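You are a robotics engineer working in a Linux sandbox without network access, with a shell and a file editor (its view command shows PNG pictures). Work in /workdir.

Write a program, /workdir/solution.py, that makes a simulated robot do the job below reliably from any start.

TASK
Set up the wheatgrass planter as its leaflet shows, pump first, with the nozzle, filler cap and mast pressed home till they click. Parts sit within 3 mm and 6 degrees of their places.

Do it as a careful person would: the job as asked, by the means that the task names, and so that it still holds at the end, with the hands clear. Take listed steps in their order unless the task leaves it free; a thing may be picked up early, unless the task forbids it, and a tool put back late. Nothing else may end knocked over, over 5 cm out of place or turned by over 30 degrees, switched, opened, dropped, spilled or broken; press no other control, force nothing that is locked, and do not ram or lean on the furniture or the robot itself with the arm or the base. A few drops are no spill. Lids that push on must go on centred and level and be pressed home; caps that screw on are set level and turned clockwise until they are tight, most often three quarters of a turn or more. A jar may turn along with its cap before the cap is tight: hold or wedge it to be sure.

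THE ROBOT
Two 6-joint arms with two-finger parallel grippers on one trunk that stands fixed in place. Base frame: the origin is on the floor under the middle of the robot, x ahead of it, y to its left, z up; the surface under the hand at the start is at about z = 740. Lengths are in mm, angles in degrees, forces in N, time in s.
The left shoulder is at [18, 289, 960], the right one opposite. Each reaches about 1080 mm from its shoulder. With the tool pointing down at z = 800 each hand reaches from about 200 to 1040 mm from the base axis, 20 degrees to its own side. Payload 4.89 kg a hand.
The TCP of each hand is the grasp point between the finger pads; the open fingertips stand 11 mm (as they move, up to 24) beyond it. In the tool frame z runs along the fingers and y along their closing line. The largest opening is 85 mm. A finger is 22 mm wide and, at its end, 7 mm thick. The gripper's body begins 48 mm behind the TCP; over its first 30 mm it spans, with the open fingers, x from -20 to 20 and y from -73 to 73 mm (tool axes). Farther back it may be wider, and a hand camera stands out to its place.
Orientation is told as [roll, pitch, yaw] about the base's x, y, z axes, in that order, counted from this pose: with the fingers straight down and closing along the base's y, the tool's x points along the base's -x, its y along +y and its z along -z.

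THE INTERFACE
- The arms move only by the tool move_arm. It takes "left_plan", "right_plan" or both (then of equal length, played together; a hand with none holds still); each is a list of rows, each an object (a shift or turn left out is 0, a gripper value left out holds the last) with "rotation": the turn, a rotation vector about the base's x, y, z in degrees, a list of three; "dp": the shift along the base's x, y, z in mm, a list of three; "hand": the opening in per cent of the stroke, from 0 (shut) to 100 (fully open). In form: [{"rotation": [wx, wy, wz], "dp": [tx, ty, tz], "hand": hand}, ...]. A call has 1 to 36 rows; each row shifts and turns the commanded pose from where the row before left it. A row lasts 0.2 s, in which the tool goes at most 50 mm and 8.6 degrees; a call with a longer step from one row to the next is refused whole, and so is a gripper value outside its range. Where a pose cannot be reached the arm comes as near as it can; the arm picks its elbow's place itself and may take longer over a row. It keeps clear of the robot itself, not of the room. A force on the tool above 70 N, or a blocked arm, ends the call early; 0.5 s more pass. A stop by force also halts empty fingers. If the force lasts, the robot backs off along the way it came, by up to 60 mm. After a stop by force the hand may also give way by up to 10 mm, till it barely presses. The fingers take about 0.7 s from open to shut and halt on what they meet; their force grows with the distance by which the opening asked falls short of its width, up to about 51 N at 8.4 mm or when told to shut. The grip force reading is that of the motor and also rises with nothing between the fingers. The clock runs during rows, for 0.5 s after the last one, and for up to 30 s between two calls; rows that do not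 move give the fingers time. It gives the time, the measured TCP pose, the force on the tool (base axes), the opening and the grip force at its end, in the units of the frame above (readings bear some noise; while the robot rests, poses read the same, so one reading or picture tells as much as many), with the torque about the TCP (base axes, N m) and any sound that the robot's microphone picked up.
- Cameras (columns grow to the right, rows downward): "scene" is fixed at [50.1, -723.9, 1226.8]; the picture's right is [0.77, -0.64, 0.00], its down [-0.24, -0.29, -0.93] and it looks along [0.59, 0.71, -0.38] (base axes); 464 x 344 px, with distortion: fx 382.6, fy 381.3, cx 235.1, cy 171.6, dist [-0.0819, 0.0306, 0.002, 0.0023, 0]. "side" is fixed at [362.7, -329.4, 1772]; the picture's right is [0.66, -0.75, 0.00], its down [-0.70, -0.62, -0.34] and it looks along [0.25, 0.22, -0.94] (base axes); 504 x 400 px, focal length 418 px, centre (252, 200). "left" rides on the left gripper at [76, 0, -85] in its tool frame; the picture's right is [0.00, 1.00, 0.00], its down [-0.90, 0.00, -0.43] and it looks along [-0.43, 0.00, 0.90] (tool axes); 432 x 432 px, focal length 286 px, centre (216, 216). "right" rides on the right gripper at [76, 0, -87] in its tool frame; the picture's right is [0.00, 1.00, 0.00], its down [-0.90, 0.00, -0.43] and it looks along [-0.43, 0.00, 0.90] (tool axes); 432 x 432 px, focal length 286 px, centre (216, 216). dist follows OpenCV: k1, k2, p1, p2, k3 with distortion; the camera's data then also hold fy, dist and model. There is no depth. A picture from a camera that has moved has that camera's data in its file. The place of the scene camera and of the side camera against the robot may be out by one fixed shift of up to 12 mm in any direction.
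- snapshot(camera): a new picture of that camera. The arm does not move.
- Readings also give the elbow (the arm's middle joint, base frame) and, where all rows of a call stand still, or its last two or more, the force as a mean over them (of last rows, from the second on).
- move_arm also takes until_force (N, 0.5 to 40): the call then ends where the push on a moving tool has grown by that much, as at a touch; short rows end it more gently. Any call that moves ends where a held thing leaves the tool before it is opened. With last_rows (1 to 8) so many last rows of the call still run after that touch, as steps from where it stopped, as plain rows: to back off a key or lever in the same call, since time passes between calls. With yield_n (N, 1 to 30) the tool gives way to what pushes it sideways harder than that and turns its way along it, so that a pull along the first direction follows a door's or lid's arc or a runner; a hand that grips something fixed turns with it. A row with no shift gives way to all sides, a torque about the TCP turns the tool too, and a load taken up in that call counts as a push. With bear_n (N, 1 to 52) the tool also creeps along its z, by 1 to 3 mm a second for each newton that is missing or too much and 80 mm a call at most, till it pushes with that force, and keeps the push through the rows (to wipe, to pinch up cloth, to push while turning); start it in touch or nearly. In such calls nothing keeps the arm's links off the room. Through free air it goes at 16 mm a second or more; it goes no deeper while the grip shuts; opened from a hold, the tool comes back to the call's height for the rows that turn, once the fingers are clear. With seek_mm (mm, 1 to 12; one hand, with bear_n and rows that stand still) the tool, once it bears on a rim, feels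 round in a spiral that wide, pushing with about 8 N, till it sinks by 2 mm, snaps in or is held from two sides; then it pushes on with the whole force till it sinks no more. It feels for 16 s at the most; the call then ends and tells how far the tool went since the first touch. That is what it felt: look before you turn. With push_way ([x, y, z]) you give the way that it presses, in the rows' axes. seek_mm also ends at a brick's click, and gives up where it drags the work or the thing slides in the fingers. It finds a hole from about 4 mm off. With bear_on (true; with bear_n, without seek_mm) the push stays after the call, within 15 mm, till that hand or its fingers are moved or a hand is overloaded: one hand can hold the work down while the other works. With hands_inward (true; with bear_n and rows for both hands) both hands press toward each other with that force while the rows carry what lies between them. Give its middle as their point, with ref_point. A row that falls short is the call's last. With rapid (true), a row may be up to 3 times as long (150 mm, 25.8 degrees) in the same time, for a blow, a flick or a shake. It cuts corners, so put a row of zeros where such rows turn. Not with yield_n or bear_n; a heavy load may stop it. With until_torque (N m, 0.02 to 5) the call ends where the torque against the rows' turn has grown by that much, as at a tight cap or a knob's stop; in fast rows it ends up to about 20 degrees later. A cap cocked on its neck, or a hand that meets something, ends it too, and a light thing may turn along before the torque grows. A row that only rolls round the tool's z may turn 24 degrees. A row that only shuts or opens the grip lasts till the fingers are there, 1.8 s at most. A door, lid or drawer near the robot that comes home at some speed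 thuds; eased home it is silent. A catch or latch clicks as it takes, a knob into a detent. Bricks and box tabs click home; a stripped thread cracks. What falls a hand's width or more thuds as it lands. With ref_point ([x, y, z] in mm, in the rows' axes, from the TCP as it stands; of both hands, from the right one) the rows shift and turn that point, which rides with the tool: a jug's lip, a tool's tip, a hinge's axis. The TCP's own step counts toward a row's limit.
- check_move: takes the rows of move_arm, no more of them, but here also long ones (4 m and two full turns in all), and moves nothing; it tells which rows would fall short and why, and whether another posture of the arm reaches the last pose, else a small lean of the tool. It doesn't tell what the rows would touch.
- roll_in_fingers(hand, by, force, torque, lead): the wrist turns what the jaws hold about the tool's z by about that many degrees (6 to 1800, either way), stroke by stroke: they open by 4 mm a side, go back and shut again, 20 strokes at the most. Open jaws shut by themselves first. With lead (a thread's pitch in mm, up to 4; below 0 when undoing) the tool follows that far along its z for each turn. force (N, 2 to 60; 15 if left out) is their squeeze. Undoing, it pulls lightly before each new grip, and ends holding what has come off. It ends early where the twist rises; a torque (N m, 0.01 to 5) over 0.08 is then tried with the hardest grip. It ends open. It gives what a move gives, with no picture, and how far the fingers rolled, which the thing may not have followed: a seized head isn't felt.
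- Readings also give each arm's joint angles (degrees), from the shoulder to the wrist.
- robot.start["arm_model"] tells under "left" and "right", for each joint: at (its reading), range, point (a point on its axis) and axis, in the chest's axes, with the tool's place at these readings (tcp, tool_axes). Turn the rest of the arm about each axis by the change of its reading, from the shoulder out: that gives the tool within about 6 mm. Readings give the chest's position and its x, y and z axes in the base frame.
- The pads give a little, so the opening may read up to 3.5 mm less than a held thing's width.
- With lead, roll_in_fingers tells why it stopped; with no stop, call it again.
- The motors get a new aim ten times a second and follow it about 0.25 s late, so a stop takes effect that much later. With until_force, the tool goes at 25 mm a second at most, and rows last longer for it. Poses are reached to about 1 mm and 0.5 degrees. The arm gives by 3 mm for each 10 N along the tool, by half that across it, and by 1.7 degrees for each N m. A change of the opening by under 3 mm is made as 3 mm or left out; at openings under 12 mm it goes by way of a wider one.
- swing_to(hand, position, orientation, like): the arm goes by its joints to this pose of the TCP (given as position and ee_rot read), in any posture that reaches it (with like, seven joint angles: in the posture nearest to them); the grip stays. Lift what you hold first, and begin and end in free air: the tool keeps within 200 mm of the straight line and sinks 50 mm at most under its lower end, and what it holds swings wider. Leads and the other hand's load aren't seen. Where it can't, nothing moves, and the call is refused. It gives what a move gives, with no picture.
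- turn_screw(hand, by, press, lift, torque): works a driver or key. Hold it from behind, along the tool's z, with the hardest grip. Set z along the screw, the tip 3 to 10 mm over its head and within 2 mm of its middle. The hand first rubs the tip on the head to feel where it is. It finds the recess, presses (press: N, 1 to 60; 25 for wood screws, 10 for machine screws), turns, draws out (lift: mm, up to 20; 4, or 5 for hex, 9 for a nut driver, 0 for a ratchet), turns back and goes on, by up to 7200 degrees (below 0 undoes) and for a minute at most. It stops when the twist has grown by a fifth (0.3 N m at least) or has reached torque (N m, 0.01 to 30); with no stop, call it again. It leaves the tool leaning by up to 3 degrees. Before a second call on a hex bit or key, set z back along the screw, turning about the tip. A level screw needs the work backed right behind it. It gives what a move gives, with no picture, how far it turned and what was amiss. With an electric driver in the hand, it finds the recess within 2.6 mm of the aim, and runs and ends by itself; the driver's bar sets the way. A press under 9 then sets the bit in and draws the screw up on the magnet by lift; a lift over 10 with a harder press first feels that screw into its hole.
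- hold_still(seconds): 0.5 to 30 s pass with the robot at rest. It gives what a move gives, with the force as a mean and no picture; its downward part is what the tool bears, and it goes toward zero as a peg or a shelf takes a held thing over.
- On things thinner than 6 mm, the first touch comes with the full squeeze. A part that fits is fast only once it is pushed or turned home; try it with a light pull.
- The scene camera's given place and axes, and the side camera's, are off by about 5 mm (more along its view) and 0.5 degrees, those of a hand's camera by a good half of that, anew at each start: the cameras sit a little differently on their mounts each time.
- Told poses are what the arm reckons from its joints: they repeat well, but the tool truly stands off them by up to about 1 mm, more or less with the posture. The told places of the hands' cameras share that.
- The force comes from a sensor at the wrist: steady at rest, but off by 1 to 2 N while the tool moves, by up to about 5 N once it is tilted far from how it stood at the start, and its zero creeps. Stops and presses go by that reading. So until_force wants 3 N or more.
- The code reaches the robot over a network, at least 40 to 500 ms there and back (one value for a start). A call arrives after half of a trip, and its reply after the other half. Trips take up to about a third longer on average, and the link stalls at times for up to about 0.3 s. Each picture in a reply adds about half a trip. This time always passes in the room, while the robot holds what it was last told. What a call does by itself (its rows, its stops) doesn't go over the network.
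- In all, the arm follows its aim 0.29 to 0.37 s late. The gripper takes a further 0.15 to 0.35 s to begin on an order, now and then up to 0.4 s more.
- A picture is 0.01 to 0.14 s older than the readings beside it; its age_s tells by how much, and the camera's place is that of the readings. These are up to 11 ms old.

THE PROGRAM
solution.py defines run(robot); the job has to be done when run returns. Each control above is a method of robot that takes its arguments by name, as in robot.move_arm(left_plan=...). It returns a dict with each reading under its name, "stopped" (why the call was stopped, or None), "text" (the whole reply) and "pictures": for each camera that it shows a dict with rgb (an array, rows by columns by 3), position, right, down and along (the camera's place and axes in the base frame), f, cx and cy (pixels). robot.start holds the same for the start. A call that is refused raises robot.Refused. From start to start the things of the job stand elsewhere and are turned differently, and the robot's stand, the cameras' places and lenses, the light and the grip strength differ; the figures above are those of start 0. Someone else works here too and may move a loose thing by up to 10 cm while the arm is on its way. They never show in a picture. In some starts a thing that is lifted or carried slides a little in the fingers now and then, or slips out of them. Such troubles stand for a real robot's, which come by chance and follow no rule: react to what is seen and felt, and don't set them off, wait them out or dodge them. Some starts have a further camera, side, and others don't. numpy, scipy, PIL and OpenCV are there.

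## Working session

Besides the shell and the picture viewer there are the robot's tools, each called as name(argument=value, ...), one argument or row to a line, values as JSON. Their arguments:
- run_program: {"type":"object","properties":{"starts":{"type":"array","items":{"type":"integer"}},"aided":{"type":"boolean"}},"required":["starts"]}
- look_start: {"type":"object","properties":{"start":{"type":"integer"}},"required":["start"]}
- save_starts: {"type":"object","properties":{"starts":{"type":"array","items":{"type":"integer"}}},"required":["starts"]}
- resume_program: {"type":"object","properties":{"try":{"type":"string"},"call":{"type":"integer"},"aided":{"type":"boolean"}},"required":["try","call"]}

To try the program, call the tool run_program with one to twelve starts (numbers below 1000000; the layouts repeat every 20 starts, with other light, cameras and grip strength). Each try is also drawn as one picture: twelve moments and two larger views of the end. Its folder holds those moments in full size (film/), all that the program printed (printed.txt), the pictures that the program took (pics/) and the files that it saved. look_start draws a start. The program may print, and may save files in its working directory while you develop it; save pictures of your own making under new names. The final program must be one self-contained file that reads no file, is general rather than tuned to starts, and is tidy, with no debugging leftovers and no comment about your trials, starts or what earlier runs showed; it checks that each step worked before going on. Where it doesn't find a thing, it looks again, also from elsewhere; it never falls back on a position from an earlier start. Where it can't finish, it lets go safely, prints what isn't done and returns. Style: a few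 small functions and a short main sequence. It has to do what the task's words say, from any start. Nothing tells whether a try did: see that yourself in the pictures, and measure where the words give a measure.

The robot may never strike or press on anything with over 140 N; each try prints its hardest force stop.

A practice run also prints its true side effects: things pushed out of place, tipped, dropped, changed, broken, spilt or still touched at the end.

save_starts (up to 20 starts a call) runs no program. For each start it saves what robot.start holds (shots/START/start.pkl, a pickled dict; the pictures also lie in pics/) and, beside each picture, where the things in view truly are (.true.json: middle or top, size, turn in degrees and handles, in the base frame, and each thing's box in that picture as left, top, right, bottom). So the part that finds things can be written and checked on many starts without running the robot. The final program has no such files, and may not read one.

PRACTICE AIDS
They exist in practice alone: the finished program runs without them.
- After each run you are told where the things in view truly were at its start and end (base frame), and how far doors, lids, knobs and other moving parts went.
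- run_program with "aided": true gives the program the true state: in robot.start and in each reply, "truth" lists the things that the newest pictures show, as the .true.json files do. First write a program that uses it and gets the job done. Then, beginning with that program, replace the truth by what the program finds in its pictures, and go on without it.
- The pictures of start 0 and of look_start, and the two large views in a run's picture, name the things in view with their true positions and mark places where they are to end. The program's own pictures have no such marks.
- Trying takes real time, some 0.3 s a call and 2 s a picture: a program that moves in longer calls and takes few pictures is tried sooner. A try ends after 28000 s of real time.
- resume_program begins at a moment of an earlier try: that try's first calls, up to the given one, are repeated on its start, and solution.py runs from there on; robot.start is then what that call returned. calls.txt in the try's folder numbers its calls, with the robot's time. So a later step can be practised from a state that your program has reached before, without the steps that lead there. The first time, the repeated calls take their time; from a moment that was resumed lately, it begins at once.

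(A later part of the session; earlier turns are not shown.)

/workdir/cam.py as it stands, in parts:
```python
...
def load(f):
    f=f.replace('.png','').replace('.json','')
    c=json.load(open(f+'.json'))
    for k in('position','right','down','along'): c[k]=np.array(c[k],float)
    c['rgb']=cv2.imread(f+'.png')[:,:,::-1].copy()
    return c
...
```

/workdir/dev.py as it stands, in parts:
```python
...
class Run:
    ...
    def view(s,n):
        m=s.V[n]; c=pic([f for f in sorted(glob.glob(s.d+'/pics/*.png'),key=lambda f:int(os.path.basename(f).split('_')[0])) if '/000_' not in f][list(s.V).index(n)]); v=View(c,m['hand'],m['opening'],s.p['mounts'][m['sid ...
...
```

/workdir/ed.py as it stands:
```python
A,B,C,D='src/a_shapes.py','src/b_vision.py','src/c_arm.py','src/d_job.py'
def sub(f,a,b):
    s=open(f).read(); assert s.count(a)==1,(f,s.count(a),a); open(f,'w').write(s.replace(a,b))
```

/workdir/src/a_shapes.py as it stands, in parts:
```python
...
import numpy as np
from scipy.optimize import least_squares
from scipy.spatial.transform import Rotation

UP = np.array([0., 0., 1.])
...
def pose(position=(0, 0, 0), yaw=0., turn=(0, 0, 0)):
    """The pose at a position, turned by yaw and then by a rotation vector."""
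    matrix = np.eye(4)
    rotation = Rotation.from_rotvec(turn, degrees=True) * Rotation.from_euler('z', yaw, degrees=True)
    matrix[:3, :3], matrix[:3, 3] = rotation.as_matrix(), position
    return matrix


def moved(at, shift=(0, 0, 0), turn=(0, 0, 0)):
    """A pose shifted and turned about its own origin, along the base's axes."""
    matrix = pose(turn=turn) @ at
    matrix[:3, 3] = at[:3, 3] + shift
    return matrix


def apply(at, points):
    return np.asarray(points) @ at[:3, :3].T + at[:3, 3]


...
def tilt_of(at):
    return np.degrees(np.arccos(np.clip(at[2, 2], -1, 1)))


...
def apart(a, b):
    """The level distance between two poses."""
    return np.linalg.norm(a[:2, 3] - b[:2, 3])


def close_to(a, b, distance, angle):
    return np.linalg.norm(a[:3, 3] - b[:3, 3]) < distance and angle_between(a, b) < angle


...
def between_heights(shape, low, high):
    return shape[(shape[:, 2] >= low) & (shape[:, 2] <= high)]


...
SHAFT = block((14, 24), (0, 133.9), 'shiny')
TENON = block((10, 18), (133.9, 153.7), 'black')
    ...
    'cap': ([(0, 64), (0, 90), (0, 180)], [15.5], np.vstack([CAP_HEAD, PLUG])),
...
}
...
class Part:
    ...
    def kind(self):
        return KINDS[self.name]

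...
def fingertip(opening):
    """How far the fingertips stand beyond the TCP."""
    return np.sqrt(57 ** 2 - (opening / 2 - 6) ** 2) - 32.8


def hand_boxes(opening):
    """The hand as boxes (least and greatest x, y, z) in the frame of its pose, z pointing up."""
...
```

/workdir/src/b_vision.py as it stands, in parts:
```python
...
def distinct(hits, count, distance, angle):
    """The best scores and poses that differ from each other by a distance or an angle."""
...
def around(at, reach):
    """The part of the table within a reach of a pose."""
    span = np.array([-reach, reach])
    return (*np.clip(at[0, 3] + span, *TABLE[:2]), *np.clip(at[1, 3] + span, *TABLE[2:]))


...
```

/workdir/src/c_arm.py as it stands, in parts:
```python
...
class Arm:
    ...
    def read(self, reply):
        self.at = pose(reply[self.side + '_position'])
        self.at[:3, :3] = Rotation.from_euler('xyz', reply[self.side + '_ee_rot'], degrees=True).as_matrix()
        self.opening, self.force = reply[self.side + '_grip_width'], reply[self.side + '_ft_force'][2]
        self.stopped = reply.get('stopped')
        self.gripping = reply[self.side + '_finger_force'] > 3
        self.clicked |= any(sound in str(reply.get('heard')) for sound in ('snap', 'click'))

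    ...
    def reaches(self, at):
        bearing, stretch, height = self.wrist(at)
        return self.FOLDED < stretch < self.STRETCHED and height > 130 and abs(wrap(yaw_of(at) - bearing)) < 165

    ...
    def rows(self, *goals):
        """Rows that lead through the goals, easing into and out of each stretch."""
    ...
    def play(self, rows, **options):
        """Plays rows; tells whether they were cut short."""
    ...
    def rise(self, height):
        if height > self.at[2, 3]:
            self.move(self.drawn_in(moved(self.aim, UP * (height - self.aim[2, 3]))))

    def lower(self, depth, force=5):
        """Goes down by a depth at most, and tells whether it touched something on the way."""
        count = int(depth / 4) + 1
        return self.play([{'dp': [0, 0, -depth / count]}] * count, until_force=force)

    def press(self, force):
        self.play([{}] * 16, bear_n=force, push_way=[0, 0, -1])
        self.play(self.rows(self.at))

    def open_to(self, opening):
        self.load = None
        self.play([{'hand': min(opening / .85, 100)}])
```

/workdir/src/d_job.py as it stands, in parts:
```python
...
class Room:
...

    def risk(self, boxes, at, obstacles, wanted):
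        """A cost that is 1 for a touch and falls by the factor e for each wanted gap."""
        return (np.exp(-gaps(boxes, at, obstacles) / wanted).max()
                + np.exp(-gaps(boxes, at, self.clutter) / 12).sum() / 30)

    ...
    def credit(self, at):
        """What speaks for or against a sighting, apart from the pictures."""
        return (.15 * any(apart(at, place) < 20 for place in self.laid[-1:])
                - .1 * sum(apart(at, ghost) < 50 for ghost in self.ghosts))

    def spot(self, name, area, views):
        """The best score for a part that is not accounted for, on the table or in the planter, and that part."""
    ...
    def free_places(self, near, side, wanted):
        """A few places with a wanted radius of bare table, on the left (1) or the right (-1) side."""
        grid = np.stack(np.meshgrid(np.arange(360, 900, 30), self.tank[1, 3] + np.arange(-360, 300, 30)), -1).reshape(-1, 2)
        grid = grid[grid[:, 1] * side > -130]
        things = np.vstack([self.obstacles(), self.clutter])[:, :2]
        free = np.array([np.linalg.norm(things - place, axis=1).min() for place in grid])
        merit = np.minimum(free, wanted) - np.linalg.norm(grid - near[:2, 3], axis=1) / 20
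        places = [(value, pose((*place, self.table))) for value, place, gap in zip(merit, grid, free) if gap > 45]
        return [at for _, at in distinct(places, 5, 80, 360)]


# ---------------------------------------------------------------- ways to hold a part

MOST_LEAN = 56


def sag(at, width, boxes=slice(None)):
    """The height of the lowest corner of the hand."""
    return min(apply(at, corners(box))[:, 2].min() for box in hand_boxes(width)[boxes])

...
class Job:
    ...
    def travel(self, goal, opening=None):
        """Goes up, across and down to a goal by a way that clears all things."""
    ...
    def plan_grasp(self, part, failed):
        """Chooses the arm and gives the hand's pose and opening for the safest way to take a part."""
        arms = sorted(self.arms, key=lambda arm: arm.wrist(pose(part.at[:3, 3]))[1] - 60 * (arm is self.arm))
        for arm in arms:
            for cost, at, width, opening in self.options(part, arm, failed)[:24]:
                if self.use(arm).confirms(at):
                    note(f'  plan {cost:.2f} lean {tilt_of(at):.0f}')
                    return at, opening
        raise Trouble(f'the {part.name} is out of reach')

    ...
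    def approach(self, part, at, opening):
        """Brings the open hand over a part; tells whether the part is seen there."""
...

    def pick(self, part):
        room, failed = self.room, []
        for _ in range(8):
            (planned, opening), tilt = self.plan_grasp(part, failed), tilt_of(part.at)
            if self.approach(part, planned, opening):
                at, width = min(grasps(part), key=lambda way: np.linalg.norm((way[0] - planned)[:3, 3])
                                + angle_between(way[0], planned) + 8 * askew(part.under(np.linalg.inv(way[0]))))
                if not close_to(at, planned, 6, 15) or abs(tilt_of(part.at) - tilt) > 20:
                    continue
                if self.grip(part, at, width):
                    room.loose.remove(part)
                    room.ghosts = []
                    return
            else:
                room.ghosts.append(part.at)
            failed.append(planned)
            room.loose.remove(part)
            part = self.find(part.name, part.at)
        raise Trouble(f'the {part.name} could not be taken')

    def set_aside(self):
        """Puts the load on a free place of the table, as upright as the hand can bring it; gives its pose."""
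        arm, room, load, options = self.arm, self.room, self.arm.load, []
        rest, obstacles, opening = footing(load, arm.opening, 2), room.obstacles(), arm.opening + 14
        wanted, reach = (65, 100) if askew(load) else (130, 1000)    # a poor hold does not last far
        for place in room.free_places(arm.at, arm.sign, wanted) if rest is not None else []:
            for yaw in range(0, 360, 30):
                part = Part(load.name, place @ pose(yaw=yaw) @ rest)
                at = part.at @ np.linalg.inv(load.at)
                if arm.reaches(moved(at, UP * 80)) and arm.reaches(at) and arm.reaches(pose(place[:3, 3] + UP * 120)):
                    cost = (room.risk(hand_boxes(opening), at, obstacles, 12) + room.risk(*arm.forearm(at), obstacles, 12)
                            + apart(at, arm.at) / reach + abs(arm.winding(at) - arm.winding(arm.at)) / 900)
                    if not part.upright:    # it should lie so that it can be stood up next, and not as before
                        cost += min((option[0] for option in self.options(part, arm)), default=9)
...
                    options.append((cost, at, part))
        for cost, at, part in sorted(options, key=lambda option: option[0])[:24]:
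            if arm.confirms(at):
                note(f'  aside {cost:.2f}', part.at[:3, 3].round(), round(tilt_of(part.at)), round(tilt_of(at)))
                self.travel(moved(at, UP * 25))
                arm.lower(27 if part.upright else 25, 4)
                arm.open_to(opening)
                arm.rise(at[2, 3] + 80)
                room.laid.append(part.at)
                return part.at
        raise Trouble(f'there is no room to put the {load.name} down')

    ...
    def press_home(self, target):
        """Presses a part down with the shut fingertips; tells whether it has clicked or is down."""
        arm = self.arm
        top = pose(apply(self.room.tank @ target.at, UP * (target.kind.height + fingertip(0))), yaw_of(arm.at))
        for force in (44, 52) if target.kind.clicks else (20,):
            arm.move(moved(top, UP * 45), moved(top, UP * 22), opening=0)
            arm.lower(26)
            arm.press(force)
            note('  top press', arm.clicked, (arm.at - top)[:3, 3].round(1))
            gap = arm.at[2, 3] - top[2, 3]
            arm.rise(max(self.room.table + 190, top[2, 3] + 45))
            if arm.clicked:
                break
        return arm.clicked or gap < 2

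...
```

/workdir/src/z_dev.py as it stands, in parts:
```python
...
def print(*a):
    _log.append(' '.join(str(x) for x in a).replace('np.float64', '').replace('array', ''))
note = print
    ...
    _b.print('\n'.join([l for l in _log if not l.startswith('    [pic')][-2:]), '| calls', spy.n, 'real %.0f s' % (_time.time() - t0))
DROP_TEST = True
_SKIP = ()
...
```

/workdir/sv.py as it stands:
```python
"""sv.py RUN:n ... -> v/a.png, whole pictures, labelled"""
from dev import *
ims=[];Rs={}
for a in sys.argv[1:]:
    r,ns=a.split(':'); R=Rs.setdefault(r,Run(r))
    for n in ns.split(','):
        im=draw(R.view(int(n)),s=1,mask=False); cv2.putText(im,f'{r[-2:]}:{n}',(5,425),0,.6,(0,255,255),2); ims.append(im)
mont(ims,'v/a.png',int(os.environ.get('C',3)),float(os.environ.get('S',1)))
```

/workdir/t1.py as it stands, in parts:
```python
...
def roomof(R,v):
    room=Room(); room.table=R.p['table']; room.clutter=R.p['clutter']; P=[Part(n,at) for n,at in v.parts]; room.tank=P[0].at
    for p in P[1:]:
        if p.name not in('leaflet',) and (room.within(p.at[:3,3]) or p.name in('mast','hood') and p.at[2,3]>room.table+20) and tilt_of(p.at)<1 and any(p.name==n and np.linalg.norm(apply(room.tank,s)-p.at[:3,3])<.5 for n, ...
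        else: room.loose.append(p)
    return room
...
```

```bash
cd /workdir && export OMP_NUM_THREADS=1 OPENBLAS_NUM_THREADS=1; cp -r src src_v9; cat > e3.py <<'E'
from ed import *
# short presses
sub(C,"""    def press(self, force):
        self.play([{}] * 16, bear_n=force, push_way=[0, 0, -1])
        self.play(self.rows(self.at))
""","""    def press(self, force):
        \"\"\"Presses down till a force is borne, and no longer.\"\"\"
        for _ in range(4):
            self.play([{}] * 4, bear_n=force, push_way=[0, 0, -1])
            if self.force > .9 * force - 1:
                break
        self.play(self.rows(self.at))
""")
sub(D,"""            arm.lower(26)
            arm.press(force)
""","""            arm.lower(26)
            if target.kind.clicks or arm.at[2, 3] > top[2, 3] + 1:
                arm.press(force)
""")
# laid
sub(D,"""                        cost += .5 * sum(close_to(part.at, earlier, 120, 45) for earlier in room.laid)
""","""                        cost += .5 * sum(apart(part.at, earlier) < 120 and part.at[:3, 2] @ earlier[:3, 2] > .7
                                         for earlier in room.laid)
""")
# clutter credit
sub(D,"""                - .1 * sum(apart(at, ghost) < 50 for ghost in self.ghosts))
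""","""                - .1 * sum(apart(at, ghost) < 50 for ghost in self.ghosts)
                - .02 * min((np.linalg.norm(self.clutter[:, :2] - at[:2, 3], axis=1) < 20).sum(), 15))
""")
# clearance + drag
sub(A,"from scipy.optimize import least_squares\n","from scipy.optimize import least_squares\nfrom scipy.spatial import KDTree\n")
sub(D,"""    def risk(self, boxes""","""    def clearance(self, points, but=None):
        \"\"\"The level distance from each point to the nearest thing.\"\"\"
        return KDTree(np.vstack([self.obstacles(but), self.clutter])[:, :2]).query(points[..., :2])[0]

    def risk(self, boxes""")
sub(D,"""        things = np.vstack([self.obstacles(), self.clutter])[:, :2]
        free = np.array([np.linalg.norm(things - place, axis=1).min() for place in grid])
""","""        free = self.clearance(grid)
""")
sub(D,"""        return [at for _, at in distinct(places, 5, 80, 360)]
""","""        return [at for _, at in distinct(places, 5, 80, 360)]

    def way_out(self, part):
        \"\"\"The shift along the table that gives a part most room.\"\"\"
        pulls = np.array([apply(pose(yaw=yaw), (length, 0, 0)) for yaw in range(0, 360, 15) for length in (30, 60, 90)])
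        points = part.points()
        swept = points + pulls[:, None, None] * np.linspace(.2, 1, 8)[:, None, None]
        merit = (np.minimum(self.clearance(points.mean(0) + pulls, part), 90) - np.linalg.norm(pulls, axis=1) / 20
                 + 10 * np.minimum(self.clearance(swept, part).min((1, 2)), 8))
        return pulls[merit.argmax()]
""")
sub(D,"""and gives the hand's pose and opening for the safest way to take a part.""","""and gives the cost, pose and opening of the safest way to take a part.""")
sub(D,"""                    return at, opening
""","""                    return cost, at, opening
""")
sub(D,"""    def pick(self, part):
        room, failed = self.room, []
        for _ in range(8):
            (planned, opening), tilt = self.plan_grasp(part, failed), tilt_of(part.at)
            if self.approach(part, planned, opening):
""","""    def drag(self, part):
        \"\"\"Draws a flat part out of a corner, with the shut fingertips on its back.\"\"\"
        arm, room, points = self.arm, self.room, part.points()
        pull, obstacles = room.way_out(part), room.obstacles(part)
        ways = [pose((*points.mean(0)[:2], points[:, 2].max()), yaw) @ pose(turn=(0, lean, 0)) @ pose(UP * fingertip(0))
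                for yaw in range(0, 360, 15) for lean in (0, 20)]
        at = min(ways, key=lambda way: tilt_of(way) / 200 + sum(
            room.risk(hand_boxes(0), end, obstacles, 8) + (not arm.reaches(end)) for end in (way, moved(way, pull))))
        note('  drag', pull.round(), round(tilt_of(at)), round(room.risk(hand_boxes(0), at, obstacles, 8), 2))
        self.travel(moved(at, UP * 20), 0)
        if arm.lower(32, 4) and arm.at[2, 3] < at[2, 3] + 14:
            arm.play([{'dp': (pull / 12).tolist()}] * 12, bear_n=6, push_way=[0, 0, -1])
        arm.rise(room.table + 190)

    def pick(self, part):
        room, failed = self.room, []
        for attempt in range(8):
            (cost, planned, opening), tilt = self.plan_grasp(part, failed), tilt_of(part.at)
            if part.name == 'mast' and not part.upright and cost > 2 and attempt % 3 < 2:
                self.drag(part)
            elif self.approach(part, planned, opening):
""")
E
python3 e3.py; cat mkresume.py
```

```text
"""mkresume.py RUN CALL [RUN CALL ...]: src/z_resume.py restores the job's state after the drop at that call (delete the file afterwards)"""
from t1 import *
states=[]
for r,c in zip(sys.argv[1::2],map(int,sys.argv[2::2])):
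    R=Run(r); n=min(n for n in R.V if n>c); v=R.view(n); room=roomof(R,v); call=R.calls[c-1]
    log=open(R.d+'/log.txt').read().split('\n'); name=[l.split()[0] for l in log[:call['log']+1] if l[:1].isalpha() and '(' in l][-1]
    side=R.V[n]['side']
    states.append(dict(time=call['time'],table=room.table,tank=room.tank.tolist(),clutter=room.clutter.round().tolist(),loose=[(p.name,p.at.tolist()) for p in room.loose],
        fitted=[(p.name,pose(min((s for nm,s in STEPS if nm==p.name),key=lambda s:np.linalg.norm(p.at[:3,3]-s)),yaw_of(p.at)).tolist()) for p in room.fitted],
        mounts={k:m.tolist() for k,m in R.p['mounts'].items()},name=name,side=side))
    print(r,name,side,[p.name for p in room.fitted],[p.name for p in room.loose])
open('src/z_resume.py','w').write('''
_STATES = %r
def _survey(self, again=False):
    s = min(_STATES, key=lambda s: abs(s['time'] - self.arm.robot.start['time'])); room = self.room
    room.table, room.tank, room.clutter = s['table'], np.array(s['tank']), np.array(s['clutter'])
    room.loose, room.fitted = ([Part(n, np.array(at)) for n, at in s[k]] for k in ('loose', 'fitted'))
    for arm in self.arms:
        arm.mount = np.array(s['mounts'][arm.side])
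        if arm.side == s['side']: self.arm = arm
    at = self.arm.at
    if room.decked and apart(at, room.tank) < 250: self.review()
    self.find(s['name'], at)
Job.survey = _survey
''' % states)
```

```bash
cd /workdir && export OMP_NUM_THREADS=1 OPENBLAS_NUM_THREADS=1; python3 - <<'E'
import json
for r in (37,21,22,38):
    d=f'runs/031_start{r}'; C=json.load(open(d+'/calls.json')); log=open(d+'/log.txt').read().split('\n')
    i=[k for k,l in enumerate(log) if l.startswith('mast (')][0]; j=[k for k,l in enumerate(log) if k>i and 'TESTDROP' in l][0]
    print(r,max(c['n'] for c in C if c['log']<=j))
E
sed -i "s/^    self.find(s\['name'\], at)/    if s['name'] == room.to_do()[0][0]: self.find(s['name'], at)/" mkresume.py; python3 sv.py 031_start38:908,910,916,918 031_start22:590,594
```

```text
37 636
21 724
22 582
38 902
```

View /workdir/v/a.png

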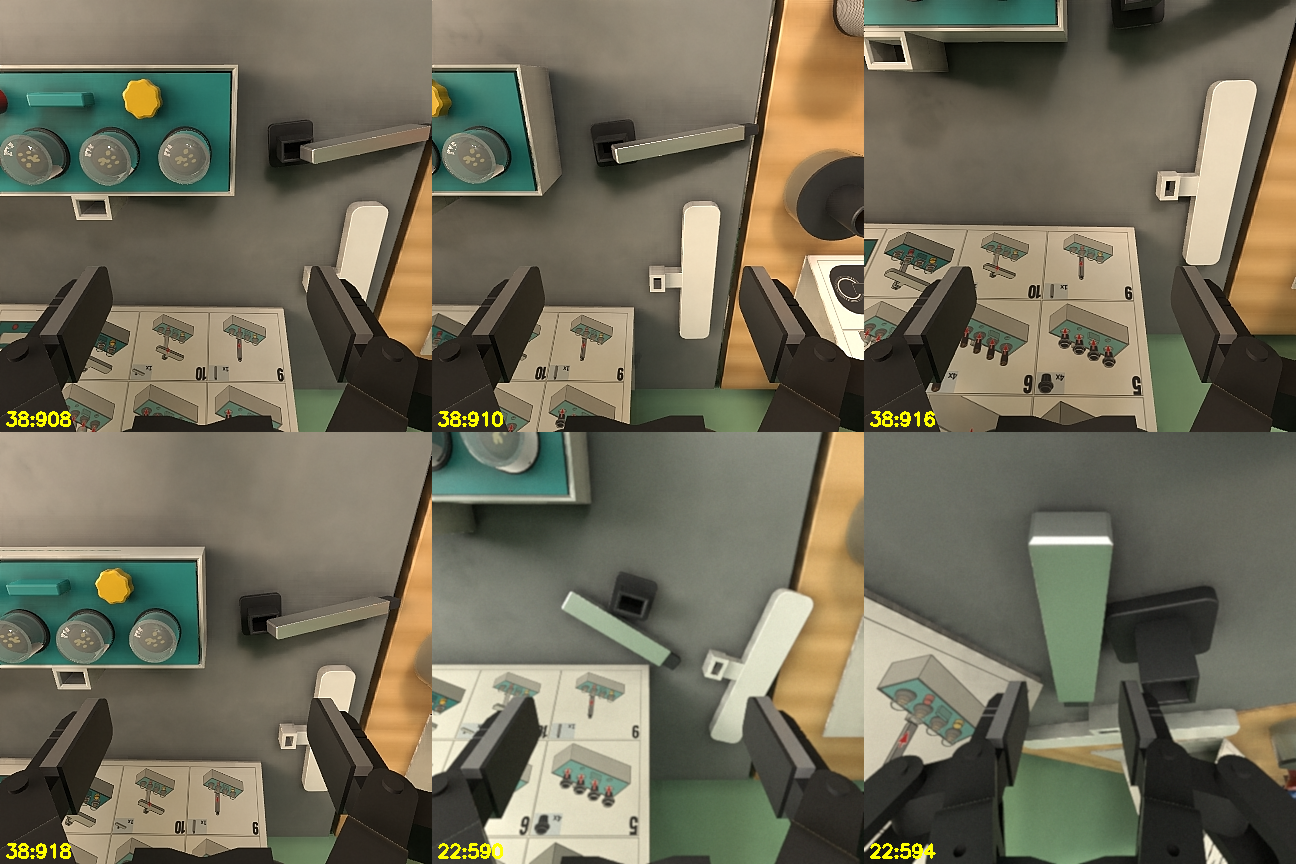

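```bash
cd /workdir && export OMP_NUM_THREADS=1 OPENBLAS_NUM_THREADS=1; python3 - <<'E'
from ed import *
sub(A,"""    'mast': ([(90, 0), (0, 90)], [96, 65], np.vstack([between_heights(TENON, 134, 154), SHAFT])),""",
"""    'mast': ([(90, 0), (0, 90), (104, 0), (0, 104)], [96, 65], np.vstack([between_heights(TENON, 134, 154), SHAFT])),""")
E
sed -i 's/^DROP_TEST = True/DROP_TEST = False/' src/z_dev.py
cat > t34.py <<'E'
from t1 import *
for r,ns,near in (('031_start38',(908,910),(599,180)),('031_start22',(588,590),(755,134)),('031_start37',(642,644),(710,218)),('031_start21',(730,732),(706,218))):
    R=Run(r); V=[R.view(n) for n in ns]; room=roomof(R,V[0]); t=time.time()
    v,p=room.spot('mast',around(pose((*near,0)),160),V); print('%.0f s'%(time.time()-t))
    if not p.upright: room.loose.append(p); print('way',room.way_out(p).round())
E
python3 t34.py | sed 's/np.float64//g; s/array//g'; python3 mkresume.py 031_start37 636 031_start21 724 031_start22 582 031_start38 902 031_start20 639 | cut -c1-250; ./build.sh
```

```text
  spot mast [((0.37), ([578., 350., 752.]), 90), ((0.51), ([574., 325., 786.]), 104), ((0.39), ([619., 197., 786.]), 104), ((0.25), ([571., 220., 748.]), 0), ((0.16), ([586., 181., 748.]), 0), ((0.32), ([573., 281., 822.]), 90)]
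32 s
way [-87.  23.   0.]
  spot mast [((0.75), ([778., 106., 747.]), 90), ((0.58), ([853., 218., 747.]), 90), ((0.57), ([781., 126., 782.]), 104), ((0.26), ([693.,  48., 749.]), 0), ((0.13), ([686., 108., 749.]), 0), ((0.49), ([ 681., -135.,  822.]), 90)]
45 s
way [-23. -87.   0.]
  spot mast [((0.61), ([696.,  47., 782.]), 104), ((0.53), ([659., 101., 740.]), 0), ((0.57), ([658., 104., 748.]), 0), ((0.41), ([671., 159., 748.]), 0), ((0.33), ([679., 124., 748.]), 0), ((0.44), ([632., -83., 856.]), 104)]
27 s
way [ 58. -16.   0.]
  spot mast [((0.56), ([682., 206., 855.]), 104)]
25 s
way [90.  0.  0.]
031_start37 mast left ['pump', 'nozzle', 'deck', 'pot', 'pot', 'pot', 'pot', 'pod', 'pod', 'pod', 'pod', 'dome', 'dome', 'dome', 'dome', 'float', 'cap'] ['leaflet', 'foot', 'hood']
031_start21 mast left ['pump', 'nozzle', 'deck', 'pot', 'pot', 'pot', 'pot', 'pod', 'pod', 'pod', 'pod', 'dome', 'dome', 'dome', 'dome', 'float', 'cap'] ['leaflet', 'foot', 'hood']
031_start22 mast left ['pump', 'nozzle', 'deck', 'pot', 'pot', 'pot', 'pot', 'pod', 'pod', 'pod', 'pod', 'dome', 'dome', 'dome', 'dome', 'float', 'cap'] ['leaflet', 'foot', 'hood']
031_start38 mast left ['pump', 'nozzle', 'deck', 'pot', 'pot', 'pot', 'pot', 'pod', 'pod', 'pod', 'pod', 'dome', 'dome', 'dome', 'dome', 'float', 'cap'] ['leaflet', 'foot', 'hood']
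1599 solution.pyTraceback (most recent call last):
  File "/workdir/mkresume.py", line 8, in <module>
    states.append(dict(time=call['time'],table=room.table,tank=room.tank.tolist(),clutter=room.clutter.round().tolist(),loose=[(p.name,p.at.tolist()) for p in room.loose],
                            ~~~~^^^^^^^^
KeyError: 'time'
```

```bash
cd /workdir; ls; ls src; cat build.sh; wc -l src/*.py
```

```text
__pycache__
build.sh
c1.py
c2.py
calls.py
cam.py
cand.pkl
cand.py
cs.py
dev.py
dl.sh
dm.py
e1.py
e2.py
e3.py
ec.py
ed.py
ef.py
eh.py
em.py
es.py
ev.py
fitdev.py
fl.py
hL.npy
jit.py
jumps.py
lg.sh
lib0.py
m1.py
m2.py
m3.py
mkresume.py
mkset.py
mont.py
odd.sh
pf.py
pics
proto.py
rooms.py
runs
set.pkl
shots
show_truth.py
sm.py
solution.py
src
src_v1
src_v2
src_v3
src_v4
src_v5
src_v6
src_v7
src_v8
src_v9
st.py
st2.py
st3.py
start0
sv.py
t1.py
t10.py
t11.py
t12.py
t13.py
t14.py
t15.py
t16.py
t17.py
t18.py
t19.py
t2.py
t20.py
t21.py
t22.py
t23.py
t24.py
t25.py
t26.py
t27.py
t28.py
t29.py
t3.py
t30.py
t31.py
t32.py
t33.py
t34.py
t4.py
t5.py
t6.py
t7.py
t8.py
t9.py
v
a_shapes.py
b_vision.py
c_arm.py
d_job.py
z_dev.py
#!/bin/sh
# note(...) lines are development logging; the final build drops them
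cd /workdir; if [ "$1" = final ]; then cat src/[a-y]_*.py | grep -v '^ *note(' > solution.py; else cat src/[a-z]_*.py > solution.py; fi; python3 -m py_compile solution.py && wc -l solution.py
  325 src/a_shapes.py
  318 src/b_vision.py
  149 src/c_arm.py
  724 src/d_job.py
   83 src/z_dev.py
 1599 total
```

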